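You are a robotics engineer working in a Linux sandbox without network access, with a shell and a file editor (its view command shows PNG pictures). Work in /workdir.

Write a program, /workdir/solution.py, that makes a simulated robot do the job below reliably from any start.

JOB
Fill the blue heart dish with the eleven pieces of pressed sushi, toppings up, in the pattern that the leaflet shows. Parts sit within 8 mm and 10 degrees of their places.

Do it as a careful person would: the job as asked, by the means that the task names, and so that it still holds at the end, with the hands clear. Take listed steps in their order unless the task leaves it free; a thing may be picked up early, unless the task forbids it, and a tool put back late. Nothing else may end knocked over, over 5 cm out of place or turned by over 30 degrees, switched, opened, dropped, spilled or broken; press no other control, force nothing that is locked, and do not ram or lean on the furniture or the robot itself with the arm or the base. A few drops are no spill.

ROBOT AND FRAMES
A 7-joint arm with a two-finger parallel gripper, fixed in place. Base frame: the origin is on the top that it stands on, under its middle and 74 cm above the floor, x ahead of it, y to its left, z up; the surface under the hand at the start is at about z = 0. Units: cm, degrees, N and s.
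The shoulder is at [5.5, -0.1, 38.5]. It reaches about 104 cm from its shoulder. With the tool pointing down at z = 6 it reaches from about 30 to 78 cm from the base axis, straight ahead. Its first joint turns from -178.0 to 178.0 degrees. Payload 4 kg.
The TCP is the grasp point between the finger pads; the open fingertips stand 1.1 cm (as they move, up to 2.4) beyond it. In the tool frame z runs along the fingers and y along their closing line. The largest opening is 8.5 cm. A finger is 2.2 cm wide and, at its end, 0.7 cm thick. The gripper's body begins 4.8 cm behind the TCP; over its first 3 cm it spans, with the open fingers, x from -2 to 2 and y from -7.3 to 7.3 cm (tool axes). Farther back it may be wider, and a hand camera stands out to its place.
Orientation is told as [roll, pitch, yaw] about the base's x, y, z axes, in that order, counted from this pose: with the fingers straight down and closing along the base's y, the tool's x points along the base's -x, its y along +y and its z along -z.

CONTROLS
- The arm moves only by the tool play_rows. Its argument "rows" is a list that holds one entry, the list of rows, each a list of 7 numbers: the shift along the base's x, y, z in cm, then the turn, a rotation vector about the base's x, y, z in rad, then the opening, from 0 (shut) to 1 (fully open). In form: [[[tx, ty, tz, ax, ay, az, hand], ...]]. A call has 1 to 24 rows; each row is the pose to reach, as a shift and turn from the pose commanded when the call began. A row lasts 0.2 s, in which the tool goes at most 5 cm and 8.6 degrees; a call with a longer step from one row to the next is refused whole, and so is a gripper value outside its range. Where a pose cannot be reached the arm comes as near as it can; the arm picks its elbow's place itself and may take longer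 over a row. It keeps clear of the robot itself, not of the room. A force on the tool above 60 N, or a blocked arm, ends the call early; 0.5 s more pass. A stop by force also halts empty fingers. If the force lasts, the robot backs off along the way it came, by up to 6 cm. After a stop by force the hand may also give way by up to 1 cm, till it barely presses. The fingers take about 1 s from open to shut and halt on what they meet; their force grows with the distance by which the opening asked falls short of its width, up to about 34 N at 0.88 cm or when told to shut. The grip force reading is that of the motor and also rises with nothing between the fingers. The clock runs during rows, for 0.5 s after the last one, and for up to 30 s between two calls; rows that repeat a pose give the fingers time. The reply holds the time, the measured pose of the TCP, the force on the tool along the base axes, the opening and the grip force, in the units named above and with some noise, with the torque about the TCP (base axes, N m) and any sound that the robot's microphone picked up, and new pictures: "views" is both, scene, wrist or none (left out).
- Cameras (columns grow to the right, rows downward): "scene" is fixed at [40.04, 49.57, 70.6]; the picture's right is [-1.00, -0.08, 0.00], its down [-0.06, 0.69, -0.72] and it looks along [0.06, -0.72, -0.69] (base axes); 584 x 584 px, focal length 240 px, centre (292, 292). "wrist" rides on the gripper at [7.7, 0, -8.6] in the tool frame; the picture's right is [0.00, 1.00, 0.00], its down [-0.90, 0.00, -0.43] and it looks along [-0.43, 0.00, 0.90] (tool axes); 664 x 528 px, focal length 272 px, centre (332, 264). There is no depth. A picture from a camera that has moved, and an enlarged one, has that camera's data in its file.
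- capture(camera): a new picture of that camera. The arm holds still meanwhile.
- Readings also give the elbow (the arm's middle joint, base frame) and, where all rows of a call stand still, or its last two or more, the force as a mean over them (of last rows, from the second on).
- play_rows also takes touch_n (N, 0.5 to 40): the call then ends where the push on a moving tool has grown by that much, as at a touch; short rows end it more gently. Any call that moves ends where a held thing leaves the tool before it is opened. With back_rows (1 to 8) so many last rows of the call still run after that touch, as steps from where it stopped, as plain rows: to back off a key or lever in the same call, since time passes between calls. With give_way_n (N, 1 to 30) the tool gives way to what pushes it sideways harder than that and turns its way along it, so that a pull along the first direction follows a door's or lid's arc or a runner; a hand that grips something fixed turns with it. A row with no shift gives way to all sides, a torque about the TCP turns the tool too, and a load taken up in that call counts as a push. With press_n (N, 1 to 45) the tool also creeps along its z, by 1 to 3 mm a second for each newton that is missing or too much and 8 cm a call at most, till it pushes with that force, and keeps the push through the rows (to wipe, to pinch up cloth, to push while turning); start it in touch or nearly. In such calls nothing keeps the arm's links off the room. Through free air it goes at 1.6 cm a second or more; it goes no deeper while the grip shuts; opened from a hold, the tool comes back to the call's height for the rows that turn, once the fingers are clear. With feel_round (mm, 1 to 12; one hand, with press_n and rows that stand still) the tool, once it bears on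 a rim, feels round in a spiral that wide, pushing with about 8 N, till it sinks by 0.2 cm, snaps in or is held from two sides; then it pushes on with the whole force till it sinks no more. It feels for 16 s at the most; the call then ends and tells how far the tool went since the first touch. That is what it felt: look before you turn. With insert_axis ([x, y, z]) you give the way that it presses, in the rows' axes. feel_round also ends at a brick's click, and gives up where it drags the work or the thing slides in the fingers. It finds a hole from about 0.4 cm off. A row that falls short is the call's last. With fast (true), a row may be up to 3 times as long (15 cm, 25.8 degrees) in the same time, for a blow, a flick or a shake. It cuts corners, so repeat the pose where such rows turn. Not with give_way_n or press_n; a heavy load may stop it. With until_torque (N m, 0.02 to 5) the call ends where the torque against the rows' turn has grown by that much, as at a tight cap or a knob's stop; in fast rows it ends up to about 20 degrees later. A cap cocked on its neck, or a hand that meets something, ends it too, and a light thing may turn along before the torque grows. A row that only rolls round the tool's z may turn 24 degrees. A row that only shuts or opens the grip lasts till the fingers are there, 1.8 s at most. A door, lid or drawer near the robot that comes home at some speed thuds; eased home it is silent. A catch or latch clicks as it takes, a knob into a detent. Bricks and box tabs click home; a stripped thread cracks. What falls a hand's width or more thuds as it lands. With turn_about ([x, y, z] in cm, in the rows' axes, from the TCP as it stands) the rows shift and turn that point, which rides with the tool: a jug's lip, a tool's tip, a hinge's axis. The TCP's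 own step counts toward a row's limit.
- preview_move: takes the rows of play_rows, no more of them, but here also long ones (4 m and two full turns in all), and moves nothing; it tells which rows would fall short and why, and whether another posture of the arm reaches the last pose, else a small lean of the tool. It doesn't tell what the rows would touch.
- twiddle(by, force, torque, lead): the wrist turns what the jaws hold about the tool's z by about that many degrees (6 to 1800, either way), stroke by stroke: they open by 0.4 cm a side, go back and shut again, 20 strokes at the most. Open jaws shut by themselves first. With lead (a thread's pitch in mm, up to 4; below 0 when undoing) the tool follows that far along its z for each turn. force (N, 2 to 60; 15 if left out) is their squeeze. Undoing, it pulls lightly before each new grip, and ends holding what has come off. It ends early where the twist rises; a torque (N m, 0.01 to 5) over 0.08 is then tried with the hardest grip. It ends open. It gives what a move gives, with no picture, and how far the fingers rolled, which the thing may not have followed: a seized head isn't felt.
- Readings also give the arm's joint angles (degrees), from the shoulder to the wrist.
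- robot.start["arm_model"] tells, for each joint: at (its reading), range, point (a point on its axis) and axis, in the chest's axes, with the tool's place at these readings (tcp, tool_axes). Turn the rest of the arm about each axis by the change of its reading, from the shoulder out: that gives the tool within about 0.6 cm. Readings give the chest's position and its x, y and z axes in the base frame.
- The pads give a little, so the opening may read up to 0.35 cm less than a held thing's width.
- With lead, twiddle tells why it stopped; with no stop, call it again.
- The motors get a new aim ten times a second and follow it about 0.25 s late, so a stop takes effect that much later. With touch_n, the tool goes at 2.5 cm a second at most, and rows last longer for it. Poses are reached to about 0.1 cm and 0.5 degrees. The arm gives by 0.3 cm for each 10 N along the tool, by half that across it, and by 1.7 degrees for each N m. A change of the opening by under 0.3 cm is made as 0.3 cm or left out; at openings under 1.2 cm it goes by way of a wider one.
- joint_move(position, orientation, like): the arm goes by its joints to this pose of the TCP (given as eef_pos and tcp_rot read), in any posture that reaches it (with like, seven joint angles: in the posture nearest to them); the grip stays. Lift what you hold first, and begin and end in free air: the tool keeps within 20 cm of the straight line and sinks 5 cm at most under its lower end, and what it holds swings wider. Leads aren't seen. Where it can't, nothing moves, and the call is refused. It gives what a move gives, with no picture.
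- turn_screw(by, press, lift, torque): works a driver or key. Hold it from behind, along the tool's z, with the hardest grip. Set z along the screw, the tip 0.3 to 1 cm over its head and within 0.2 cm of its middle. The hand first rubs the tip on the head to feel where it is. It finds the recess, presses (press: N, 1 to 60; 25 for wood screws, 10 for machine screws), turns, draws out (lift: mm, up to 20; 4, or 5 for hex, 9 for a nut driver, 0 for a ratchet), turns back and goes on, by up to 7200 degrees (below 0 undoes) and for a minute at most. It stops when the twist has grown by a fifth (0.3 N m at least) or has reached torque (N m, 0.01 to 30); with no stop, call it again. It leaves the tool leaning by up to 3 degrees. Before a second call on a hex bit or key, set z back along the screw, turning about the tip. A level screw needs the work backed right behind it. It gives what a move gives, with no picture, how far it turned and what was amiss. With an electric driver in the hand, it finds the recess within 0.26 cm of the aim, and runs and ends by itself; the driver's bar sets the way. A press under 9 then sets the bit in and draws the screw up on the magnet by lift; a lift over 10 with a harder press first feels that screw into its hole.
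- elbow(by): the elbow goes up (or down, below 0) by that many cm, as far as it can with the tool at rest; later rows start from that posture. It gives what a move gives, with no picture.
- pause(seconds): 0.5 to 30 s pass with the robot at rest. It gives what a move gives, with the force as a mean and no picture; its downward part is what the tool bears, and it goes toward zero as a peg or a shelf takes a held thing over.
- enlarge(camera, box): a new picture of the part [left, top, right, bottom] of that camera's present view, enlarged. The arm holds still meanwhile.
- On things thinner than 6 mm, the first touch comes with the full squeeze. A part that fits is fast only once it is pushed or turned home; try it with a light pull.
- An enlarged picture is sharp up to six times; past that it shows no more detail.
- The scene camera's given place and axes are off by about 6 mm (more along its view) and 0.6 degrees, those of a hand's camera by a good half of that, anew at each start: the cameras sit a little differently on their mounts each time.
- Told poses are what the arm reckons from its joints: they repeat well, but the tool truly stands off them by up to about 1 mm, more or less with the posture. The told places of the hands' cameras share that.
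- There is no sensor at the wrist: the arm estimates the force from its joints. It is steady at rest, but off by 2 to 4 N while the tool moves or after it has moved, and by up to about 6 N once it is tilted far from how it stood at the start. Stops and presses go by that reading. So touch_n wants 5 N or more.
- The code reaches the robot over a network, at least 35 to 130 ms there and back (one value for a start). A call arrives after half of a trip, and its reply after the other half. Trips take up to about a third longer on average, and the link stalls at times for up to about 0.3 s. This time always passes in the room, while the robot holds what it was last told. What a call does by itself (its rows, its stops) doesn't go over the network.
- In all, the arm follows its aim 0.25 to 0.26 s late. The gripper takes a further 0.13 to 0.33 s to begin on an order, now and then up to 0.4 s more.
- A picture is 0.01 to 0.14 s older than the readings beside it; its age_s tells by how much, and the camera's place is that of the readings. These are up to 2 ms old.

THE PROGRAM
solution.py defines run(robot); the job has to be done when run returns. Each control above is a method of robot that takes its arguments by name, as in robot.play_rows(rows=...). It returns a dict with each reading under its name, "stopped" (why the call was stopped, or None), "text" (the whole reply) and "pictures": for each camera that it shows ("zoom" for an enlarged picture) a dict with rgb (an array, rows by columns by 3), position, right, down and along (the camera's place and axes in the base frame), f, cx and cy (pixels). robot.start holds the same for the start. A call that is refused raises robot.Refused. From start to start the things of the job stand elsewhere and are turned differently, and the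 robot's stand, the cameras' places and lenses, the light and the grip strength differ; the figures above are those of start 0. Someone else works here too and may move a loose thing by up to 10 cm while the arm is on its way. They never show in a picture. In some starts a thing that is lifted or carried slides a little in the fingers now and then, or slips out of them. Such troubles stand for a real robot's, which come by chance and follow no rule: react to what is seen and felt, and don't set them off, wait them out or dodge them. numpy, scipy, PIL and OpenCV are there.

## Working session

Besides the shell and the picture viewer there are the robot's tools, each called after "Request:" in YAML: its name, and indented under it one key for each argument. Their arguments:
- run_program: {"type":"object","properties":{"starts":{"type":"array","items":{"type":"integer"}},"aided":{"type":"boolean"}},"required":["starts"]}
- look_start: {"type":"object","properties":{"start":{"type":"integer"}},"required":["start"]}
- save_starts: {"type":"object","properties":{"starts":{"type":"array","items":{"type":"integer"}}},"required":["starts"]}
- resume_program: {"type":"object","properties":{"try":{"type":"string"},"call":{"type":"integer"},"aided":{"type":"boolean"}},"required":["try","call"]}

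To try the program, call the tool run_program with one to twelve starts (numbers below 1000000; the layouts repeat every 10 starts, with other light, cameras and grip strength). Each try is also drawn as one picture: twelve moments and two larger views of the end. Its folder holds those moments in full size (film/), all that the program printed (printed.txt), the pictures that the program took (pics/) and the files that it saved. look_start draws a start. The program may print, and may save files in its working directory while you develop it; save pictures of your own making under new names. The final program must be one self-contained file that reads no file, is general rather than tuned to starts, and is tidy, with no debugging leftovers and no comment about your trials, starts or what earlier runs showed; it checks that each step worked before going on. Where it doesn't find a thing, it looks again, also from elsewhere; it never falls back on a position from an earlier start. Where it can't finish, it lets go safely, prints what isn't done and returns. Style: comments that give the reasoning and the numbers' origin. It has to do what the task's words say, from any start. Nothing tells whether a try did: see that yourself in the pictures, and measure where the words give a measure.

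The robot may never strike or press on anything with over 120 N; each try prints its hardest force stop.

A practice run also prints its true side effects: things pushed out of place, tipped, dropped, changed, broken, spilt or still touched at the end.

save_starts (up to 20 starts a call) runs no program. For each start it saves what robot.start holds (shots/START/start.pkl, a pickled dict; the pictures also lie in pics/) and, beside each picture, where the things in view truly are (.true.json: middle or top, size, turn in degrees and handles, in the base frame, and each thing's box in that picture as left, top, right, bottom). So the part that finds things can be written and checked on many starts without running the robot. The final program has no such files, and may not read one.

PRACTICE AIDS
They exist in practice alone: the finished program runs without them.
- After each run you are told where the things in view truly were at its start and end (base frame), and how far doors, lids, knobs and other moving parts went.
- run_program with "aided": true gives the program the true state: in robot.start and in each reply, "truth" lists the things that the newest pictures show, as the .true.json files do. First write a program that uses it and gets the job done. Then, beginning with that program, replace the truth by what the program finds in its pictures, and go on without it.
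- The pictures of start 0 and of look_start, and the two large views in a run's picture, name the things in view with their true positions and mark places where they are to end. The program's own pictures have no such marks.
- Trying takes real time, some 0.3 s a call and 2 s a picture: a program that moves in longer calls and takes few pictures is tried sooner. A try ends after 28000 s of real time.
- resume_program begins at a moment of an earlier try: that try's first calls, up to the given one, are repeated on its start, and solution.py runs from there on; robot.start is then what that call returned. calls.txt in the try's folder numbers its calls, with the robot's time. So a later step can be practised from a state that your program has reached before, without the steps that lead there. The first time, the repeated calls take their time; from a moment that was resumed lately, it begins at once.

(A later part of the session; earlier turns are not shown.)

```bash
cd /workdir && sed -n 421,1000p job.py
```

```text
        for _ in range(3):
            middle, hand, views = self.dish_middle(), arm.hand(), []
            for aside, z, swing in ((9, 28, 90), (-9, 28, 90), (0, 15, 90), (0, 17, 0), (0, 15, -90)):
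                arm.travel(arm.over(middle[:2] + hand * aside * unit(azimuth(middle) + 90), z, hand * swing), z)
                views.append(arm.look(middle, 12))
            mount, dish, misfit = fit_mount(views, self.dish)
            if misfit < 0.05:            # more means that the dish was moved meanwhile
                arm.mount[:], self.dish = mount, dish
                return
            self.find_dish(middle[:2])
        raise GiveUp("the views of the dish do not agree")

    def sightings(self, view, least):
        """The missing pieces that a view seems to show on the trays, with an outline's score of at least that."""
        found = [(score, shape, pose) for shape in SKIN
                 for score, pose in view.search(shape, view.eye[:2], 33, TRAY_Z + HEIGHT, least)]
        found.sort(key=lambda f: -f[0])
        return [Sighting(kind, pose, score, view.eye) for rank, (score, shape, pose) in enumerate(found)
                for kind in self.missing() if SHAPE[kind] == shape and view.coloured_like(kind, pose)
                and self.dish_room(pose[:2]) < -1 and all(depth_in(s, p, pose[:2]) < -1 for _, s, p in found[:rank])]

    def note(self, sighting):
        if sighting.kind in self.missing() and not self.is_taken(sighting.pose[:2], 1):
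            self.loose[sighting.kind].append(sighting.pose)
            self.tray_places.append(sighting.pose[:2])

    def survey(self, views):
        """Looks round until each free slot has a piece. A piece counts once two views agree on it
        at a piece's height, which those printed on the upright leaflet never do."""
        clear, seen = [], []
        for view in chain(views, self.stations()):
            seen.append(view)
            for sighting in self.sightings(view, 0.62):
                if any(agree(sighting, other) for other in clear):
                    self.note(sighting)
                clear.append(sighting)
            if not self.missing():
                break
        self.leaflet = find_leaflet(seen[:8])
        # A sunlit piece on the steel tray shows only part of its outline. So does a tray's corner, or print at
        # the leaflet's foot; but the piece does so in more views. Mere chance scores 0.3.
        faint = [s for view in seen if self.missing() for s in self.sightings(view, 0.38)
                 if self.leaflet is None or s.pose[:3] @ self.leaflet[0] > self.leaflet[1] + 3]
        votes = np.array([sum(other.score - 0.3 for other in faint if agree(s, other)) for s in faint])
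        for k in np.argsort(-votes)[:(votes > 0.5).sum()]:
            self.note(faint[k])

    def look_at_dish(self, first_swing=None):
        """Measures the dish anew from above, and returns that view."""
        arm = self.arm
        for swing in (first_swing, -70, 70, 0):
            arm.travel(arm.over(self.dish_middle()[:2], 16, swing), 12)
            arm.mind_posture()
            view = arm.look(self.dish_middle(), 11.5)
            dish, support = snap([view], OUTLINE["dish"], self.dish, [0.25, 0.25, 0, 1.5, 0, 0], self.blockers())
            if support > 0.62:           # glare or a fallen piece may hide a third of the rim
                self.dish = dish
                return view
            self.find_dish(self.dish[:2])
        raise GiveUp("the dish does not show clearly")

    def in_slot(self, number, pose):
        """A piece's pose in the dish's frame if it sits in that slot, with a margin on 8 mm and 10 degrees."""
        kind, xy, yaw = SLOTS[number]
        local = turn(pose[:2] - self.dish[:2], -self.dish[3])
        off = wrap(pose[3] - self.dish[3] - yaw, PERIOD[SHAPE[kind]])
        sits = np.linalg.norm(local - xy) < 0.65 and abs(off) < 8 and abs(pose[2] - TOP_Z) < 0.3 and tilt(pose) < 6
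        return flat(local, TOP_Z, yaw + off) if sits else None

    def inspect(self, numbers):
        """Checks the pieces in these slots. Glare may hide one, so a doubt gets looks from other sides."""
        found, hand = {}, self.arm.hand()
        for swing in (None, -70 * hand, 0, 70 * hand):
            view = self.look_at_dish(swing)
            for number in set(numbers) - set(found):
                kind = SLOTS[number].kind
                pose, support = snap([view], sunk(SHAPE[kind]), self.slot_pose(number), [0.3, 0.3, 0, 4, 0, 0])
                local = self.in_slot(number, pose)
                if local is not None and support > SURE and view.coloured_like(kind, pose, burnt=True):
                    found[number] = local
            if len(found) == len(numbers):
                break
        self.filled = found

    # -- fetching a piece

    def strain(self, tool):
        """The cost of a pose for the arm."""
        swing, reach, axes = abs(tool[3] - azimuth(tool)), np.linalg.norm(tool[:2] - AXIS), tool_axes(tool)
        wrist = tool[:3] - WRIST_BACK * axes[:, 2]
        # A wound-up hand, and near the base the camera towards it.
        cost = (swing / 90) ** 4 + 100 * (swing > 168) + 0.1 * max(0, swing - 50) * max(0, 24 - reach)
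        # A wrist too near the base, also once the hand has drawn back, or leant aside: both swing the elbow out.
        cost += 100 * max(0, WRIST_LEAST - min(np.linalg.norm(wrist_from_axis(t)) for t in (tool, drawn_back(tool, 5))))
        cost += (turn(wrist[:2] - AXIS, -azimuth(tool))[1] / 8) ** 4
        # Far from the food there may be a wall.
        cost += 20 * max(0, np.linalg.norm(wrist[:2] - [tool[:2], self.nearest_food(wrist[:2])], axis=1).min() - ROAM)
        if self.leaflet is not None:     # the hand keeps 2 cm from it, and the wrist, which is thicker, 7
            normal, offset = self.leaflet
            room = min(((tool[:3] + BODY @ axes.T) @ normal).min() - 2, wrist @ normal - 7)
            cost += np.clip(8 * (offset - room), 0, 30)  # no veto, since the plane is wider than the leaflet
        return cost

    def lowest_tips(self, shape, pose, side):
        """How far down the open fingers can go beside a piece: to just over what lies under them."""
        inner = HOLD[shape].width / 2
        feet = np.array([[x, s * y] for x in np.linspace(-PAD_HALF, PAD_HALF, 5) for s in (-1, 1)
                         for y in np.linspace(inner, inner + PLAY / 2 + 0.9, 4)])
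        return max(self.ground(pose[:2] + turn(HOLD[shape].at + turn(feet, side), pose[3]), pose).max(), FLOOR_Z) + 0.13

    def plan(self, pose, number):
        """The grasps that take a piece to a slot, the easiest first. The pitch stays, so the piece stays level."""
        shape, grasps = SHAPE[SLOTS[number].kind], []
        for side, spin in product(HOLD[shape].sides, range(0, 360, PERIOD[shape])):
            end = self.slot_pose(number, spin)
            # A deep grip is the safer, but where the tips must stay over the neighbours the piece
            # has that much further to drop. Squares are light and hold at less.
            deepest = 1.6 if self.lowest_tips(shape, end, side) < TOP_Z else 1.15 if shape == "square" else 1.35
            room = pose[2] - self.lowest_tips(shape, pose, side)
            for pitch in range(-32, 33, 2):
                depth = min(deepest, room - dip(pitch))
                cost = sum(self.strain(tool_for(shape, p, side, pitch, depth)) for p in (pose, end))
                cost += abs(pitch) / 2 + 10 * (deepest - depth) + 100 * (depth < 0.7)
                grasps.append(Grasp(cost, side, pitch, depth, spin))
        return sorted(grasps)

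    def try_out(self, pose, number):
        """The easiest grasp for which the arm reaches both ends, or None."""
        shape = SHAPE[SLOTS[number].kind]
        for grasp in self.plan(pose, number)[:40]:
            ends = [tool_for(shape, p, *grasp[1:4]) for p in (pose, self.slot_pose(number, grasp.spin))]
            ways = [drawn_back(end, rise) for end in ends for rise in (9, 0, 9)]
            if grasp.cost < TOO_HARD and self.arm.reaches(ways, HOLD[shape].width + PLAY):
                return grasp
        return None

    def choose(self):
        """The next slot, and the piece for it that also leaves the other slot of its kind a good one.
        Among pieces of one shape the leaflet leaves the order free, so an awkward one can wait."""
        free = [k for k in range(len(SLOTS)) if k not in self.filled]
        for number in [k for k in free if SHAPE[SLOTS[k].kind] == SHAPE[SLOTS[free[0]].kind]]:
            kind = SLOTS[number].kind
            poses, later = self.loose[kind], [k for k in self.wanted(kind) if k != number]
            costs = np.array([self.plan(pose, number)[0].cost for pose in poses])
            rest = [min((self.plan(p, k)[0].cost for k in later for p in poses if p is not pose), default=0)
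                    for pose in poses]
            if min(costs) < TOO_HARD:
                return number, poses.pop(np.argmin(np.where(costs < TOO_HARD, costs + rest, np.inf)))
        return free[0], self.loose[SLOTS[free[0]].kind].pop(0)

    def spot(self, view, kind, near, half):
        """The loose piece of that kind that shows nearest to a pose, or None. Strong light burns a pale topping
        out and merges it with the steel tray, so a third of an outline will do for one just where it should be."""
        shape = SHAPE[kind]
        starts = [(pose, False) for _, pose in view.search(shape, near[:2], half, near[2], least=0.56)]
        starts += [(pose, True) for _, pose in view.search(shape, near[:2], 2, near[2], least=0.25)[:1]
                   if np.linalg.norm(pose[:2] - near[:2]) < 0.6 and abs(wrap(pose[3] - near[3], PERIOD[shape])) < 10]
        for start, expected in sorted(starts, key=lambda s: np.linalg.norm(s[0][:2] - near[:2])):
            if view.coloured_like(kind, start, burnt=expected) and not self.is_taken(start[:2], 1):
                pose, support = snap([view], OUTLINE[shape], start, [0.15, 0.15, 0.25, 3, 0, 0], self.blockers())
                if support > (0.3 if expected else 0.6):
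                    pose[3] = near[3] + wrap(pose[3] - near[3], PERIOD[shape])
                    return pose
        return None

    def close_in(self, number, pose):
        """Comes to rest just over a piece. Someone may be moving it, so it has to show at the same
        place from further up and from there. Returns its pose and the grasp, or None."""
        arm, kind = self.arm, SLOTS[number].kind
        shape = SHAPE[kind]
        for _ in range(6):
            self.trail[kind] = [pose[:2]]
            grasp = self.try_out(pose, number)
            if grasp is None:
                return None
            arm.travel(drawn_back(tool_for(shape, pose, *grasp[1:4]), 11), 12, gap=HOLD[shape].width + PLAY)
            before, pose = pose, self.spot(arm.look(), kind, pose, 10.5)
            if pose is None:
                return None
            if np.linalg.norm(pose[:2] - before[:2]) > 0.7 or abs(pose[3] - before[3]) > 12:
                continue
            arm.go(drawn_back(tool_for(shape, pose, *grasp[1:4]), 4))
            view = arm.look(pose[:3], 5)
            closer = self.spot(view, kind, pose, 2)
            if closer is not None and np.linalg.norm(closer[:2] - pose[:2]) < 0.4:
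                self.learn_colours(view, kind, closer)
                return closer, grasp
        return None

    def pick(self, tool, width, rise, spare):
        """Goes down from rise over a pose, or to within spare of it, and closes until the motor feels the piece."""
        arm = self.arm
        if not arm.go(drawn_back(tool, rise), step=2):
            return False
        if not arm.go(tool, step=1, touch_n=8):          # a tray's rim, say
            arm.go(drawn_back(arm.tool, 0.4), step=1)
        if np.linalg.norm(arm.tool[:3] - tool[:3]) < spare:
            for squeeze in SQUEEZE + 0.05 * np.arange(7):        # a piece may be dented, and so narrower
                arm.go(arm.tool, gap=width - squeeze)
                if arm.feels():
                    self.home, arm.lost_at = arm.tool, []
                    return True
                arm.go(arm.tool, gap=width + PLAY)       # the jaws make no steps under 0.3
        arm.go(drawn_back(arm.tool, rise), step=2)
        return False

    # -- setting it in

    def in_hand(self, view, kind, expected, side):
        """The held piece's pose, or None. The pads keep it centred and narrow it by up to 0.3; it
        mainly slides down, and may turn."""
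        shape, ahead, across = SHAPE[kind], unit(self.arm.tool[3]), unit(self.arm.tool[3] + 90)
        points, normals, sort = OUTLINE[shape]
        line = np.r_[unit(side + 90), 0]
        inwards = np.outer((points - [*HOLD[shape].at, 0]) @ line, line) / HOLD[shape].width
        spread = [[*(0.12 * ahead), 0, 0, 0, 0], [*(0.1 * across), 0, 0, 0, 0], [0, 0, 0.45, 0, 0, 0],
                  [0, 0, 0, 3, 0, 0], [0, 0, 0, 0, *(2 * across)]]
        pose, support = max((snap([view], Outline(points - by * inwards, normals, sort), expected, spread)
                             for by in (0.05, 0.17, 0.3)), key=lambda fit: fit[1])
        if support > 0.6 and view.coloured_like(kind, pose, burnt=True):
            self.learn_colours(view, kind, pose)
            return pose
        if not self.arm.feels():
            self.home = None
        # If the light hides the piece time after time, it is set in by feel; the check after that remains.
        return expected if self.home is not None and self.failures > 1 else None

    def dish_under_hand(self, view, held):
        """The dish's pose from what shows of its rim and its pieces, or None if it has been moved."""
        parts = [OUTLINE["dish"]]
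        for number, local in self.filled.items():
            points, normals, sort = OUTLINE[SHAPE[SLOTS[number].kind]]
            parts.append((place(points, shifted(local, 0, 0, -RIM_Z)), place(normals, flat((0, 0), 0, local[3])), sort))
        whole = Outline(*map(np.concatenate, zip(*parts)))
        dish, support = snap([view], whole, self.dish, [0.08, 0.08, 0, 0.3, 0, 0], self.blockers() + [held])
        # Fingers and shadows cost some support, but a dish that stands elsewhere gets 0.3 at most.
        return dish if support > 0.35 else self.dish if self.failures > 1 else None

    def measure(self, kind, expected, side):
        """The held piece's pose and the dish's; None if either is not where it should be."""
        held = self.in_hand(self.arm.look(expected[:3], 5), kind, expected, side)
        dish = None if held is None else self.dish_under_hand(self.arm.look(), (SHAPE[kind], held))
        return (None, None) if dish is None else (held, dish)

    def set_in(self, number, grasp, depth):
        """Carries the held piece to its slot and lets go. False if it is still held, or was lost."""
        arm, kind = self.arm, SLOTS[number].kind
        shape = SHAPE[kind]
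        local = best_place(number, self.filled) + [0, 0, 0, grasp.spin, 0, 0]
< truncated lines 250-273 >
...tool, gap=HOLD[shape].width + 0.7)
            self.home = None
        arm.go(above, step=1.5)
        return fits

    def set_down(self, *roll):
        """Sets down whatever is in the hand at its home, by touch, takes it on through these poses, and clears it."""
        if self.home is not None:
            arm, home, self.home = self.arm, self.home, None
            z = max(arm.tool[2], home[2] + 4.5)
            arm.go(at_height(arm.tool, z), drawn_back(home, z - home[2]), drawn_back(home, 2), step=3)
            if arm.go(shifted(home, 0, 0, 0.1), step=0.6, touch_n=8):
                arm.go(*roll, step=2)
            arm.go(arm.tool, arm.tool, gap=min(arm.gap + PLAY, FULL_GAP))
            arm.go(drawn_back(arm.tool, 5), step=2)

    def fill(self):
        """One attempt at the next slot."""
        number, pose = self.choose()
        shape, found = SHAPE[SLOTS[number].kind], self.close_in(number, pose)
        if found is None:
            return
        pose, grasp = found
        tool = tool_for(shape, pose, *grasp[1:4])
        if self.pick(tool, HOLD[shape].width, grasp.depth + 0.5, grasp.depth - 0.6) \
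                and self.set_in(number, grasp, grasp.depth - (self.arm.tool[2] - tool[2])):
            aslant = self.arm.look(self.slot_pose(number)[:3], 5)
            self.inspect([*self.filled, number])
            # From above, a piece that rests on an edge looks much like one that is down.
            if number in self.filled and snap([aslant], sunk(shape), in_dish(self.dish, self.filled[number]),
                                              [0.06, 0.06, 0, 0.5, 0, 0])[1] < 0.6:
                del self.filled[number]
        else:
            self.set_down()
            self.look_at_dish()
        self.failures += 1
        if number in self.filled:
            self.failures = self.hunts[SLOTS[number].kind] = 0

    # -- getting a piece back

    def ring(self, centre):
        """Enlarged views of a place from all round, as far as that is possible near the food."""
        arm, views = self.arm, []
        for out, left, swing in RING[::arm.hand()]:
            xy = within(centre[:2] + turn([out, left], azimuth(centre)), AXIS, FAR)
            arm.travel(arm.over(within(xy, self.nearest_food(xy), ROAM), HIGH, swing), HIGH, step=4.5)
            views.append(arm.look(centre, 8))
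        return views

    def hunt(self, kind):
        """The pose of a piece that is not where it should be, and the views of it: sought where it was last
        handled, in the dish, and then all over the table. A likely blob from above gets a closer look."""
        arm, shape, tried = self.arm, SHAPE[kind], []
        palettes = {name: palette(samples) for name, samples in self.colours.items()}
        places, arm.lost_at = arm.lost_at + self.trail[kind] + [self.dish_middle()[:2]], []
        for xy in places + sorted(STATIONS[:12], key=lambda xy: np.linalg.norm(xy - places[0])):
            arm.travel(arm.over(xy, HIGH), HIGH, gap=FULL_GAP, step=4.5)
            centre = np.r_[xy, TRAY_Z + HEIGHT]
            view = arm.look(centre, 13)
            blobs = cv2.GaussianBlur(evidence(view, palettes, kind, self.known(), centre, 0).max(2), (0, 0),
                                     0.7 * view.scale(centre), borderType=cv2.BORDER_CONSTANT)
            peaks = np.argwhere((blobs == maximum_filter(blobs, int(3 * view.scale(centre)))) & (blobs > 0.15))
            for ray in view.rays(peaks[np.argsort(-blobs[tuple(peaks.T)])][:2, ::-1]):
                centre = view.eye + ray * (centre[2] - view.eye[2]) / ray[2]
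                if any(np.linalg.norm(centre - other) < 1.5 for other in tried):
                    continue
                tried.append(centre)
                views = self.ring(centre)
                maps = [evidence(v, palettes, kind, self.known(), centre, 6) for v in views]
                pose, merit = locate(views, maps, shape, centre)
                if merit > 0.3:          # whether it lies level, the edges of its top tell more finely
                    level, support = snap(views, sunk(shape), flat(pose, *pose[2:4]), [0.15, 0.15, 0.15, 3, 0, 0])
                    return level if tilt(pose) < 12 and support > 0.58 else pose, views
        raise GiveUp(f"a {kind} piece is not to be found")

    def measure_neighbours(self, pose, views):
        """Measures the loose pieces beside a fallen one anew, for it may have hit them."""
        for kind, poses in self.loose.items():
            for other in [p for p in poses if np.linalg.norm(p[:2] - pose[:2]) < 7]:
                moved, support = snap(views, sunk(SHAPE[kind]), other, [0.4, 0.4, 0.12, 5, 0, 0])
                if support > 0.45:
                    other[:] = at_height(moved, other[2])

    def clearance(self, tool, width, but=None):
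        points = tool[:3] + hand_points(width) @ tool_axes(tool).T
        return (points[:, 2] - self.ground(points[:, :2], but)).min()

    def grips(self, shape, pose):
        """Ways to grip a piece however it lies: cost, tool pose and width. The nearer to its middle the
        pads lie, the less it swings between them, so the tips go as far past that as there is room. But
        a topping that lies underneath would give them a mere corner to hold: they stay above it, on the rice."""
        by_rice = tilt(pose) > 170
        for at, line, width, cost in LINES[shape]:
            middle, end = place(np.array([[*at, -HEIGHT / 2]]) + [[0, 0, 0], line], pose)
            width -= 2 * OVERHANG * by_rice
            for y, pitch in product(np.outer([1, -1], end - middle) / np.linalg.norm(line), range(-30, 31, 5)):
                heading = azimuth(middle) + wrap(np.degrees(np.arctan2(-y[0], y[1])) - azimuth(middle))
                tips = np.array([*middle, heading, pitch, np.degrees(np.arcsin(y[2].clip(-1, 1)))])
                deepest = HEIGHT / 2 - SLAB - dip(pitch) if by_rice else 0.8
                for past in np.arange(deepest, -0.46, -0.25) if abs(tips[5]) < 40 else ():
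                    tool = shifted(tips, *(tool_axes(tips)[:, 2] * (past - fingertip(width))))
                    if self.clearance(tool, width, pose) > 0.15 and self.strain(tool) < 2 * TOO_HARD:
                        awkward = (pitch / 12) ** 2 + (tips[5] / 10) ** 2 + 60 * (deepest - past) ** 2
                        yield cost + self.strain(tool) + awkward, tool, width
                        break

    def relays(self, kind, pose):
        """Ways to take a piece, just as it lies, to a free place on a tray and turn it towards upright there:
        the grip, its width and the poses of the roll; the best first. What has failed before should not come
        up again and again, so the more searches the piece has needed, the more chance has a say."""
        shape = SHAPE[kind]
        body, frame = place(SKIN[shape].points, pose), place(np.eye(3), pose) - pose[:3]

        def turned(grip, heading, lean):
            """The piece's own axes, as rows."""
            return frame @ tool_axes(grip) @ tool_axes(np.array([0, 0, 0, heading, *lean])).T

        turns, options = [], []
        for cost, grip, width in self.grips(shape, pose):
            cost += RANDOM.exponential(6 * max(0, self.hunts[kind] - 1))
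            turns += [(cost + tilt_cost(shape, turned(grip, 0, lean)) + (np.hypot(*lean) / 15) ** 2, grip, width, lean)
                      for lean in LEANS if lean[0] >= -55 or poised(body, grip, (0, 0), 0, lean)[2] > 4]
        turns.sort(key=lambda t: t[0])
        gaps = [(a + b) / 2 for a, b in combinations(self.tray_places, 2) if 9 < np.linalg.norm(a - b) < 14]
        places = [xy for xy in [*self.tray_places, *gaps, pose[:2]]
                  if not self.is_taken(xy, 3.5) and self.dish_room(xy) < -4]
        for (cost, grip, width, lean), xy, swing in product(turns[:60], places, range(-150, 151, 30)):
            heading, way = azimuth(xy) + swing, np.linalg.norm(xy - pose[:2])
            strain = max(self.strain(np.array([*xy, 4, heading, *part])) for part in (grip[4:], lean))
            axes = turned(grip, heading, lean)
            # Left on its side, it is easiest to stand up with the topping away from the robot.
            cost += 15 * (axes[2, 2] < 0.6) * (1 - axes[2, :2] @ unit(azimuth(xy)))
            if strain < TOO_HARD:
                options.append((cost + strain + 0.1 * way + 20 * (way < 2), axes, grip, width, xy, heading, lean))
        for _, axes, grip, width, xy, heading, lean in sorted(options, key=lambda option: option[0])[:600]:
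            roll = [poised(body, grip, xy, heading, part) for part in np.linspace(grip[4:], lean, 6)]
            lands = flat(xy, TRAY_Z + HEIGHT, np.degrees(np.arctan2(axes[0, 1], axes[0, 0])))
            if all(self.clearance(tool, width) > 0 for tool in roll) \
                    and (axes[2, 2] < 0.6 or all(self.plan(lands, k)[0].cost < TOO_HARD for k in self.wanted(kind))):
                yield grip, width, roll

    def relay(self, kind, pose):
        """Takes a piece to a tray and turns it towards upright there. False if there is no way."""
        arm, strays = self.arm, self.strays
        self.strays = [stray for stray in strays if stray[1] is not pose]
        for grip, width, roll in self.relays(kind, pose):
            ways = [in_reach(drawn_back(grip, 9)), grip, drawn_back(grip, 6), drawn_back(roll[0], 6), roll[0], roll[-1]]
            if arm.reaches(ways, width + PLAY):
                break
        else:
            self.strays = strays
            return False
        self.trail[kind] = [pose[:2]]
        arm.travel(ways[0], 14, gap=width + PLAY)
        if self.pick(grip, width, 3, 0.5):
            self.trail[kind] = list(np.linspace(roll[-1][:2], pose[:2], 3))
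            arm.go(shifted(arm.tool, 0, 0, 1.5), step=0.8)
            if arm.go(*ways[2:4], step=3):
                self.home = roll[0]
                self.set_down(*roll[1:])
            self.set_down()
        arm.go(upright(arm.tool, 12))
        return True

    def nudge(self, kind, pose):
        """Pushes a piece that is hemmed in or propped up into the open, with the narrow sides of both
        fingers, whose tips stay over a tray's rim (1.4). False if there is no way."""
        arm, body = self.arm, place(SKIN[SHAPE[kind]].points, pose)
        middle, options = body.mean(0)[:2], []
        for way in range(0, 360, 15):
            push = NUDGE * unit(way)
            blocked = np.mean([self.ground(body[::3, :2] + k * push, pose) > body[::3, 2] + 0.3 for k in (0.5, 1)])
            crowded = np.mean(self.ground(middle + push + 4 * unit(np.arange(0, 360, 20)), pose) > 1.5)
            # A tray's rim runs some 6 cm outside of the places where the pieces stood: keep off it.
            before, after = cdist([middle, middle + push], self.tray_places).min(1)
            cost = 300 * blocked + 30 * crowded + 3 * (after if before < 7.5 else max(0, 9 - after))
            cost += RANDOM.exponential(2 * self.hunts[kind])
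            for heading, pitch, z in product((way, way + 180), range(-30, 31, 15), (1.55, 2.3, 3.3)):
                tips = np.array([*middle, z + dip(pitch), azimuth(middle) + wrap(heading - azimuth(middle)), pitch, 0])
                tool = shifted(tips, *(-tool_axes(tips)[:, 2] * fingertip(PLAY)))
                strain = max(self.strain(shifted(tool, *(k * push), 0)) for k in (-1.5, 0))
                if tips[2] < body[:, 2].max() - 0.6 and strain < TOO_HARD:
                    options.append((cost + strain + abs(pitch) / 3 + 5 * z, tool, np.r_[push, 0, 0, 0, 0]))
        for _, tool, push in sorted(options, key=lambda option: option[0]):
            behind = (tool - k * push for k in np.arange(0.5, 1.8, 0.08))
            start = next((t for t in behind if self.clearance(t, 0) > 0.15), None)
            if start is None or any(self.clearance(start + k * push, 0, pose) < 0.1 for k in np.linspace(0, 1, 6)):
                continue
            ways = [in_reach(drawn_back(start, 9)), drawn_back(start, 3), start, start + push]
            if arm.reaches(ways, PLAY):
                self.trail[kind] = [middle + push[:2]]
                arm.travel(ways[0], 14, gap=PLAY)
                if arm.go(ways[1], step=2) and arm.go(start, step=1, touch_n=8):
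                    arm.go(ways[3], step=0.4, touch_n=7)
                    arm.go(arm.tool - 0.1 * push, step=0.4)
                arm.go(drawn_back(arm.tool, 5), upright(arm.tool, 12), step=2)
                return True
        return False

    def dislodge(self, kind, pose):
        """Where all grips are shallow or lopsided, pushing and gripping take turns; else each fourth try is a push."""
        easy = any(cost < 25 for cost, _, _ in self.grips(SHAPE[kind], pose))
        if self.hunts[kind] % 4 in ((0,) if easy else (1, 3)):
            return self.nudge(kind, pose) or self.relay(kind, pose)
        return self.relay(kind, pose) or self.nudge(kind, pose)

    def recover(self):
        """Accounts for the missing pieces. One that cannot be fetched as it lies goes back to a tray,
        the topmost first; so nothing is ever set in on top of a stray."""
        for kind in self.missing():
            pose, views = self.hunt(kind)
            self.hunts[kind] += 1
            self.measure_neighbours(pose, views)
            slots = [k for k in self.wanted(kind) if self.in_slot(k, pose) is not None]
            if slots:
                self.filled[slots[0]] = self.in_slot(slots[0], pose)
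            # If fetching it from where it lies keeps failing, every third time it is moved.
            elif tilt(pose) == 0 and self.dish_room(pose[:2]) < -2 and self.hunts[kind] % 3 \
                    and all(self.try_out(pose, k) is not None for k in self.wanted(kind)):
                self.loose[kind].append(pose)
            else:
                self.strays.append((kind, pose))
        strays = sorted(self.strays, key=lambda s: -place(SKIN[SHAPE[s[0]]].points, s[1])[:, 2].mean())
        if strays and not any(self.dislodge(*stray) for stray in strays):
            raise GiveUp(f"the fingers cannot get at a {strays[0][0]} piece")
        self.strays = []
        self.look_at_dish()

    def work(self):
        views = self.find_dish()
        self.calibrate()
        self.survey(views)
        for _ in range(5 * len(SLOTS)):
            if len(self.filled) == len(SLOTS):
                return
            if self.missing():
                self.recover()
            else:
                self.fill()


def run(robot):
    job = Job(robot)
    try:
        job.work()
    except (GiveUp, robot.Refused) as reason:
        print("Stopped:", reason)
    finally:
        job.set_down()
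        job.arm.go(at_height(job.arm.tool, max(job.arm.tool[2], 16)))
    missing = [slot.kind for number, slot in enumerate(SLOTS) if number not in job.filled]
    print("Not in place: " + ", ".join(missing) if missing else "All eleven pieces are in place.")
```

```bash
cd /workdir && sed -n 660,705p job.py; echo ------; cat debug.py; echo ------; cat t49.py; echo -----; cat t52.py; echo ----; cat off.py
```

```text
        """The held piece's pose and the dish's; None if either is not where it should be."""
        held = self.in_hand(self.arm.look(expected[:3], 5), kind, expected, side)
        dish = None if held is None else self.dish_under_hand(self.arm.look(), (SHAPE[kind], held))
        return (None, None) if dish is None else (held, dish)

    def set_in(self, number, grasp, depth):
        """Carries the held piece to its slot and lets go. False if it is still held, or was lost."""
        arm, kind = self.arm, SLOTS[number].kind
        shape = SHAPE[kind]
        local = best_place(number, self.filled) + [0, 0, 0, grasp.spin, 0, 0]
        expected = at_height(in_dish(self.dish, local), CARRY_TIPS + dip(grasp.pitch) + depth)
        hover = tool_for(shape, expected, grasp.side, grasp.pitch, depth)
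        self.trail[kind] = list(np.linspace(hover[:2], arm.tool[:2], 3))
        arm.go(shifted(arm.tool, 0, 0, 1), step=1)
        if not arm.go(drawn_back(arm.tool, max(0, hover[2] - arm.tool[2])), hover, step=3):
            return False
        held, dish = self.measure(kind, shifted(expected, 0, 0, -0.25), grasp.side)
        if held is None:
            return False
        target = in_dish(dish, local)
        twist = target[3] - held[3]
        tips = self.lowest_tips(shape, target, grasp.side)
        down = min(CARRY_TIPS - max(tips, RIM_Z + 0.13), held[2] - TOP_Z - 0.1)
        xy = target[:2] + turn(hover[:2] - held[:2], twist)
        above = np.array([*xy, hover[2] - 0.1, hover[3] + twist, *hover[4:]])
        arm.go(above, step=1)
        arm.go(at_height(above, hover[2] - down), step=0.6)
        # A piece that has caught on something is pushed up or tilted in the fingers, and the dish
        # may have been moved even now.
        expected = flat(target[:2], held[2] - down, target[3])
        lowered, _ = self.measure(kind, expected, grasp.side)
        fits = lowered is not None and max(lowered[2] - expected[2], np.linalg.norm(lowered[:2] - expected[:2])) < 0.35
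        if fits:
            arm.go(arm.tool, arm.tool, gap=HOLD[shape].width + 0.7)
            self.home = None
        arm.go(above, step=1.5)
        return fits

    def set_down(self, *roll):
        """Sets down whatever is in the hand at its home, by touch, takes it on through these poses, and clears it."""
        if self.home is not None:
            arm, home, self.home = self.arm, self.home, None
            z = max(arm.tool[2], home[2] + 4.5)
            arm.go(at_height(arm.tool, z), drawn_back(home, z - home[2]), drawn_back(home, 2), step=3)
            if arm.go(shifted(home, 0, 0, 0.1), step=0.6, touch_n=8):
                arm.go(*roll, step=2)
------


# ---- dev logging
import sys,time,traceback,json
TJ=open('truth.jsonl','w')
np.set_printoptions(precision=2,suppress=True,linewidth=220)
LOG=open('log.txt','w'); CTX={'n':0,'truth':None,'t':0,'job':None}
def log(*a): print('%5.1f #%d'%(CTX['t'],CTX['n']),*a,file=LOG,flush=True)
class Spy:
    def __init__(s,r):
        s.r=r; s.start=r.start; s.Refused=r.Refused
        if 'wrist' not in (r.start.get('pictures') or {}) or 'eef_pos' not in r.start:
            s.start={**r.pause(seconds=.5),'pictures':r.capture(camera='wrist')['pictures']}; print('{"n":0,"tag":"","gap":8.5,"truth":null}',file=TJ)
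    def __getattr__(s,n):
        def f(**k):
            if n=='play_rows' and CTX.get('hook'): CTX['hook'](k)
            r=getattr(s.r,n)(**k); CTX['n']+=1; CTX['t']=r.get('t',CTX['t'])
            if n in('elbow','joint_move'): log('  '+n,CTX.get('j'),'->',np.array(r['joint angles']).round())
            if isinstance(r,dict) and 'joint angles' in r:
                CTX['j']=np.array(r['joint angles']).round(); CTX['jm']=np.maximum(CTX.get('jm',0),abs(CTX['j']))
            if r.get('truth'): CTX['truth']=r['truth']
            if r.get('pictures'):
                c=list(r['pictures'].values())[0]
                print(json.dumps(dict(n=CTX['n'],tag=sys._getframe(2).f_code.co_name,pos=list(map(float,c['position'])),eef=list(map(float,r.get('eef_pos',[]))),gap=float(CTX['job'].arm.gap),truth=r.get('truth')),default=lambda o:np.asarray(o).tolist()),file=TJ,flush=True)
            if r.get('stopped'): log('  STOP',str(r['stopped'])[:70],r.get('eef_pos'),r.get('finger_gap'),r.get('grasp_force'))
            return r
        return f
def tru(p):
    T=[t for t in CTX['truth'] or [] if 'sushi' in t['name'] and t['name'].split()[0] in SHAPE]
    if not T or p is None: return ''
    t=min(T,key=lambda t:np.linalg.norm(np.array([*t['centre'][:2],t['foot_top_z'][1]])-p[:3]))
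    return 'err %s tilt %d'%(np.array([*(p[:2]-t['centre'][:2]),p[2]-t['foot_top_z'][1],wrap(p[3]-t['yaw'],90)]),t['tilt'])
_snap=snap; SN=[]
def snap(*a,**k):
    r=_snap(*a,**k); SN.append((a[2],*r)); return r
_fm=fit_mount
def fit_mount(*a):
    r=_fm(*a); log('mount',r[0],r[1],'%.3f'%r[2],np.array([s[2] for s in SN[-5:]])); return r
def spy(cls,name,show):
    f=getattr(cls,name)
    def g(self,*a,**k):
        n=len(SN); t=time.time(); r=f(self,*a,**k); m=show(self,a,r,SN[n:])
        if m: log(name,*m)
        return r
    setattr(cls,name,g)
spy(Job,'find_dish',lambda s,a,r,sn:(s.dish[:4],len(r),np.array([x[2] for x in sn])))
spy(Job,'survey',lambda s,a,r,sn:({k:[p[:3].round(1).tolist() for p in v] for k,v in s.loose.items()},s.leaflet))
def insp(s,a,r,sn):
    new=[k for k in s.filled if k not in CTX.get('old',{})]; old=CTX.get('old',{}); CTX['old']=dict(s.filled)
    out=['q',' '.join('%d'%(100*x[2]) for x in sn)]
    for k in new:
        aim=CTX.get('aim',(None,None)); d=s.filled[k]-(aim[1] if aim[0]==k else flat(SLOTS[k].xy,TOP_Z,SLOTS[k].yaw))
        out+=['NEW',k,np.array([*d[:2],wrap(d[3],90)]),tru(in_dish(s.dish,s.filled[k]))]
    for k in a[0]:
        if k not in s.filled: out+=['GONE',k]
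        elif k in old and np.linalg.norm((old[k]-s.filled[k])[:2])>.15: out+=['shift',k,(s.filled[k]-old[k])[:2]]
    return out
spy(Job,'inspect',insp)
spy(Job,'fill',lambda s,a,r,sn:('NOTE failure %d'%s.failures if s.failures else '','last q%.2f'%sn[-1][2] if sn else ''))
spy(Job,'hunt',lambda s,a,r,sn:('NOTE',a[0],r[0],'tilt %d'%tilt(r[0]),['%.2f'%x[2] for x in sn]))
spy(Job,'relay',lambda s,a,r,sn:('NOTE done',a[0],r) if r else ('NOTE',a[0],'NO WAY'))
spy(Job,'nudge',lambda s,a,r,sn:('NOTE',a[0],r,s.trail[a[0]],s.arm.tool))
spy(Job,'measure_neighbours',lambda s,a,r,sn:('NOTE',[tru(x[1]) for x in sn],['%.2f'%x[2] for x in sn]) if sn else None)
_lc=locate
def locate(v,m,shape,c):
    r=_lc(v,m,shape,c); mid=place(np.array([[0,0,-1.15]]),r[0])[0]
    T=[t for t in CTX['truth'] or [] if t['name'].split()[0] in SHAPE]
    t=min(T,key=lambda t:np.linalg.norm(t['centre']-mid)) if T else None
    log('NOTE locate',c,'merit %.2f tilt %d'%(r[1],tilt(r[0])),*((t['name'][:6],t['centre'],'err',mid-t['centre'],'tilt',t['tilt']) if t else ())); return r
_pk=Job.pick
def pk(s,tool,w,*a):
    r=_pk(s,tool,w,*a); log('pick' if sys._getframe(1).f_code.co_name=='fill' else 'NOTE relay pick',r if r else 'None',tool,'gap %.2f -> %.2f %.1f N'%(s.arm.gap,s.arm.reply['finger_gap'],s.arm.reply['grasp_force'])); return r
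Job.pick=pk
_sd=Job.set_down
def sd(s,*a):
    if s.home is not None: log('NOTE set_down',s.home)
    _sd(s,*a)
Job.set_down=sd
spy(Job,'spot',lambda s,a,r,sn:(a[1],a[3],'NONE',np.array([x[2] for x in sn])) if r is None else None if a[3]>3 and np.linalg.norm((r-a[2])[:2])<.3 and sn[-1][2]>.8 else (a[1],'d',(r-a[2])[:3],'q%.2f'%sn[-1][2],tru(r)))
spy(Job,'close_in',lambda s,a,r,sn:(a[0],None) if r is None else (a[0],r[0][:4],np.array(r[1])))
def ih(s,a,r,sn):
    d=max(sn,key=lambda x:x[2])[1]-a[2]; h=s.arm.tool[3]
    return ('LOST' if r is None else '',np.array([*turn(d[:2],-h),d[2],d[3],turn(d[4:],-h)[1]]),'q',np.array([x[2] for x in sn]),tru(r))
spy(Job,'in_hand',ih)
spy(Job,'dish_under_hand',lambda s,a,r,sn:('MOVED' if r is None else '',(sn[-1][1]-sn[-1][0])[[0,1,3]],'q%.2f'%sn[-1][2]))
_bp=best_place
def best_place(n,f):
    r=_bp(n,f); CTX['aim']=(n,r.copy()); return r
_init=Job.__init__
def init(s,r): CTX['job']=s; _init(s,r)
Job.__init__=init
def verdict():
    T=CTX['truth']
    D=[t for t in T or [] if t['name']=='heart dish']
    if not D: return
    d=D[0]; o=np.array(d['centre'][:2])-(7.68-4.95*2**.5)*unit(d['yaw']+90); dish=flat(o,2.1,d['yaw']+45); out=[]; bad=0
    for k,sl in enumerate(SLOTS):
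        p=in_dish(dish,flat(sl.xy,TOP_Z,sl.yaw)); C=[t for t in T if t['name'].startswith(sl.kind)]
        if not C: out.append('%d:none'%k); bad+=1; continue
        t=min(C,key=lambda t:np.linalg.norm(t['centre'][:2]-p[:2])); e=np.linalg.norm(t['centre'][:2]-p[:2]); a=wrap(t['yaw']-p[3],PERIOD[SHAPE[sl.kind]])
        b=e>.7 or abs(a)>8 or t['tilt']>5 or abs(t['foot_top_z'][1]-3.1)>.25; bad+=b
        out.append('%s%.1f/%d'%('BAD%d(tilt%d z%.1f) '%(k,t['tilt'],t['foot_top_z'][1]) if b else '',10*e,a))
    log('VERDICT','FAIL' if bad else 'ok',' '.join(out))
_rec=Job.recover
def rec(s):
    if CTX['t']-CTX.setdefault('t0',CTX['t'])>600: raise GiveUp('dev time cap')
    _rec(s)
Job.recover=rec
_run=run
def run(robot):
    t=time.time()
    try: _run(Spy(robot))
    except Exception: log(traceback.format_exc()); raise
    verdict(); log('real %.0f s'%(time.time()-t),CTX['jm'])
------
exec(open('off.py').read())
import os,pickle,sys
from multiprocessing import Pool
cv2.setNumThreads(1)
def measures(v,shape,outline,pose,G):
    e=Edges(v,outline,pose,()); idx=e.dbg[0]
    near=match(e.strength,e.offsets(pose),max(0.06,1.3/e.scale))[2]; n=outline.normals[idx,:2]
    if len(near)<10: return [0]*6
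    mean=near.sum()/max(len(near),40)
    U=unit(np.arange(0,360,15)); c=n@U.T
    axis=((near@c**2+.7*2)/((c**2).sum(0)+2)).min()
    w=c.clip(0)**2; side=((near@w+.7*2)/(w.sum(0)+2)).min()
    w=c.clip(0)**8; side8=((near@w+.7*2)/(w.sum(0)+2)).min()
    pts,ar,rice=SKIN[shape]; top=pts[(pts[:,2]==0)&(depth_in(shape,np.zeros(6),pts[:,:2])>.4)]; at=place(top,pose); at=at[v.shows(at)]
    g=lookup(G,v.project(at)[None])[0] if len(at) else np.zeros(1)
    return [mean,axis,side,side8,g.mean(),np.mean(g>.5)]
def one(R):
    rng=np.random.default_rng(0); T=recs(R); mount=mount_of(R); out=[]
    for tag,pick in (('look_at_dish',slice(1,None,3)),('fill',slice(None))):
      L=[t for t in T if t['tag']==tag and t['truth']]
      for t in (L if '055' in R else L[pick]):
        v=view(t,mount); d=[x for x in t['truth'] if x['name']=='heart dish']
        if not d: continue
        d=d[0]; dish=flat(np.array(d['centre'][:2])-(7.68-4.95*2**.5)*unit(d['yaw']+90),2.1,d['yaw']+45); G=graininess(v,v.scale(dish[:3]))
        mid=v.rays(np.array([v.rgb.shape[1::-1]])/2)[0]; mid=v.eye+mid*(3.1-v.eye[2])/mid[2]
        for k,sl in enumerate(SLOTS):
            p=in_dish(dish,flat(sl.xy,TOP_Z,sl.yaw)); C=[x for x in t['truth'] if x['name'].startswith(sl.kind) and np.linalg.norm(x['centre'][:2]-p[:2])<2]
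            if not C or tag=='fill' and np.linalg.norm(mid[:2]-p[:2])>1.5: continue
            x=C[0]; shape=SHAPE[sl.kind]; good=x['tilt']<4 and abs(x['foot_top_z'][1]-3.1)<.2 and np.linalg.norm(x['centre'][:2]-p[:2])<.5
            starts=[('T' if good else 'BAD',p)]
            if good and rng.random()<.6:
                q=p.copy(); q[:2]=x['centre'][:2]+rng.uniform(.9,1.6)*unit(p[3]+90*rng.integers(4)); starts.append(('shift',q))
            for name,s in starts:
                q,sup=snap([v],sunk(shape),s,[.3,.3,0,4,0,0] if tag!='fill' or 1 else [.06,.06,0,.5,0,0])
                err=np.linalg.norm(q[:2]-x['centre'][:2])
                if name=='shift' and (err<.45 or np.linalg.norm((q-s)[:2])>.65): continue
                out.append((R[5:],t['file'][-12:],tag,name,sl.kind,err,*measures(v,shape,sunk(shape),q,G)))
    print(R,len(out),flush=True); return out
L=['runs/055_start409']+sorted(glob.glob('runs/053*'))+['runs/051_start%d'%s for s in(337,314,340,329,355)]+['runs/052_start345','runs/052_start321','runs/036_start136','runs/036_start137']
with Pool(2) as p: D=sum(p.map(one,L,1),[])
pickle.dump(D,open('ver.pkl','wb'))
-----
import pickle,numpy as np
np.set_printoptions(precision=2,suppress=True,linewidth=200)
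D=pickle.load(open('ver2.pkl','rb'))
for tag in('measure','fill'):
    A=np.array([d[6:] for d in D if d[2]==tag and d[3]=='T']); print(tag,len(A))
    for i,m in enumerate('mean axis side side8 rice> rice'.split()): print('   ',m,np.percentile(A[:,i],[0,1,5,50] if i<4 else [50,95,99,100]))
for d in D:
    if d[3]=='BAD' and d[2]!='ring': print(*d[:5],np.array(d[5:]))
A=np.array([d[5:] for d in D if d[2]=='ring']); 
for lo,hi in((5,25),(25,70),(70,120),(120,181)):
    k=(A[:,0]>lo)&(A[:,0]<=hi)
    if k.any(): print('ring',lo,k.sum(),np.percentile(A[k,5],[10,50,90]))
print('worst true'); 
for d in sorted([d for d in D if d[3]=='T'],key=lambda d:-d[10])[:6]+sorted([d for d in D if d[3]=='T' and d[2]=='measure'],key=lambda d:d[7])[:8]: print(*d[:5],np.array(d[5:]))
----
# offline helpers
import json,glob,cv2,numpy as np,time,re
exec(open('vision.py').read()+open('job.py').read())
np.set_printoptions(precision=2,suppress=True,linewidth=200)
def pic(f):
    c=json.load(open(f[:-4]+'.json')); c['rgb']=cv2.imread(f)[...,::-1].copy(); return c
def mount_of(run):
    l=[x for x in open(run+'/log.txt') if ' mount ' in x][-1]
    return np.array(re.search(r'\[(.*?)\]',l).group(1).split(),float)
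def pics(run):
    return sorted([f for f in glob.glob(run+'/pics/*.png') if '/000_' not in f],key=lambda f:int(f.split('/')[-1].split('_')[0]))
def recs(run):
    T=[json.loads(l) for l in open(run+'/truth.jsonl')]
    for t,f in zip(T,pics(run)): t['file']=f
    return T
WH={}
def white_of(f):
    d=f.rsplit('/',1)[0]
    if d not in WH: WH[d]=colour_cast(pic(d+'/000_wrist.png'))
    return WH[d]
def view(t,m): return View(pic(t['file']),m,white_of(t['file']),t['gap'])
def tpose(t): return flat(t['centre'][:2],t['foot_top_z'][1],t['yaw'])
```

```bash
cd /workdir && cat t50.py; echo ----; cat t51.py; ls runs | tail -30
```

```text
import pickle,numpy as np
np.set_printoptions(precision=2,suppress=True,linewidth=200)
D=pickle.load(open('ver.pkl','rb'))
for tag in('look_at_dish','fill'):
  for name,q in(('T',[0,1,5,50]),('shift',[50,90,99,100])):
    A=np.array([d[6:] for d in D if d[2]==tag and d[3]==name]); print(tag,name,len(A))
    for i,m in enumerate('mean axis side side8 grain grain>'.split()): print('   ',m,np.percentile(A[:,i],q if i<4 else [50,95,99,100]))
for d in D:
    if d[3]=='BAD': print(*d[:5],np.array(d[5:]))
print('worst true'); 
for d in sorted([d for d in D if d[3]=='T'],key=lambda d:d[8])[:12]: print(*d[:5],np.array(d[5:]))
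----
exec(open('t49.py').read().split('def one(R)')[0])
def rice_share(v,P,kind,pose):
    shape=SHAPE[kind]; pts=SKIN[shape].points; top=pts[(pts[:,2]==0)&(depth_in(shape,np.zeros(6),pts[:,:2])>.3)]; at=place(top,pose); at=at[v.shows(at)]
    if not len(at): return [0,0]
    sc=v.scale(pose[:3]); px=v.project(at)[None]
    col=cells(lookup(cv2.GaussianBlur(v.lab,(0,0),.04*sc),px)[0]); g=lookup(graininess(v,sc),px)[0]
    t,r=P[kind][col],P['rice'][col]*g
    return [np.mean(r>t+2e-5),np.mean(r/(r+t+2e-5))]
def one(R):
    T=recs(R); mount=mount_of(R); out=[]
    colours={name:[rgb*RANDOM.lognormal(0,.06,(20,3))] for name,rgb in PLAIN_RGB.items()}; P=None
    for t in T:
        S=[x for x in t['truth'] or [] if 'sushi' in x['name'] and x['name'].split()[0] in SHAPE]
        if not S or 'zoom' not in t['file'] or t['tag'] not in('close_in','measure','fill','ring'): continue
        v=view(t,mount); mid=v.rays(np.array([v.rgb.shape[1::-1]])/2)[0]
        x=min(S,key=lambda x:np.linalg.norm(np.cross(x['centre']+np.array([0,0,1.1])-v.eye,mid))-(x['centre'][2]*.3 if t['tag']=='measure' else 0)); kind=x['name'].split()[0]; shape=SHAPE[kind]
        if np.linalg.norm(np.cross(x['centre']+np.array([0,0,1.1])-v.eye,mid))>3: continue
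        p=flat(x['centre'][:2],x['centre'][2]+1.15,x['yaw']); good=x['tilt']<5
        if t['tag']=='ring' and good: continue
        if good and t['tag'] in('close_in','measure'):
            for name,s in zip((kind,'rice'),v.samples(shape,p)): colours[name].append(s)
            P=None
        if t['tag']=='close_in': continue
        P=P or {n:palette(colours[n]) for n in colours}
        ol=OUTLINE[shape] if t['tag']=='measure' else sunk(shape); O=[ol]
        if t['tag']=='measure':
            h=np.degrees(np.arctan2(*v.axes[0][1::-1]))-p[3]; line=np.r_[unit(h),0]
            inw=np.outer((ol.points-[*HOLD[shape].at,0])@line,line)/HOLD[shape].width
            O=[ol._replace(points=ol.points-by*inw) for by in(.05,.17,.3)]
        q,sup,o=max(((*snap([v],o,p,[.12,.12,.2,2,1,1]),o) for o in O),key=lambda f:f[1])
        out.append((R[5:],t['file'][-12:],t['tag'],'T' if good else 'BAD',kind,x['tilt'],*measures(v,shape,o,q,v.lab[...,0]*0)[:4],*rice_share(v,P,kind,q)))
    print(R,len(out),flush=True); return out
L=['runs/055_start409']+sorted(glob.glob('runs/053*'))+['runs/051_start%d'%s for s in(337,314,340,329,355)]+['runs/052_start345','runs/052_start321','runs/036_start136','runs/036_start137','runs/043_start131','runs/046_start155','runs/046_start158']
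with Pool(2) as p: D=sum(p.map(one,L,1),[])
pickle.dump(D,open('ver2.pkl','wb'))
051_start200
051_start310
051_start314
051_start329
051_start333
051_start337
051_start340
051_start355
052_start200
052_start311
052_start321
052_start345
053_start133
053_start200
053_start305
053_start308
053_start311
053_start323
053_start330
054_start400
054_start401
054_start402
054_start403
054_start404
054_start405
054_start406
054_start407
054_start408
054_start409
055_start409
```

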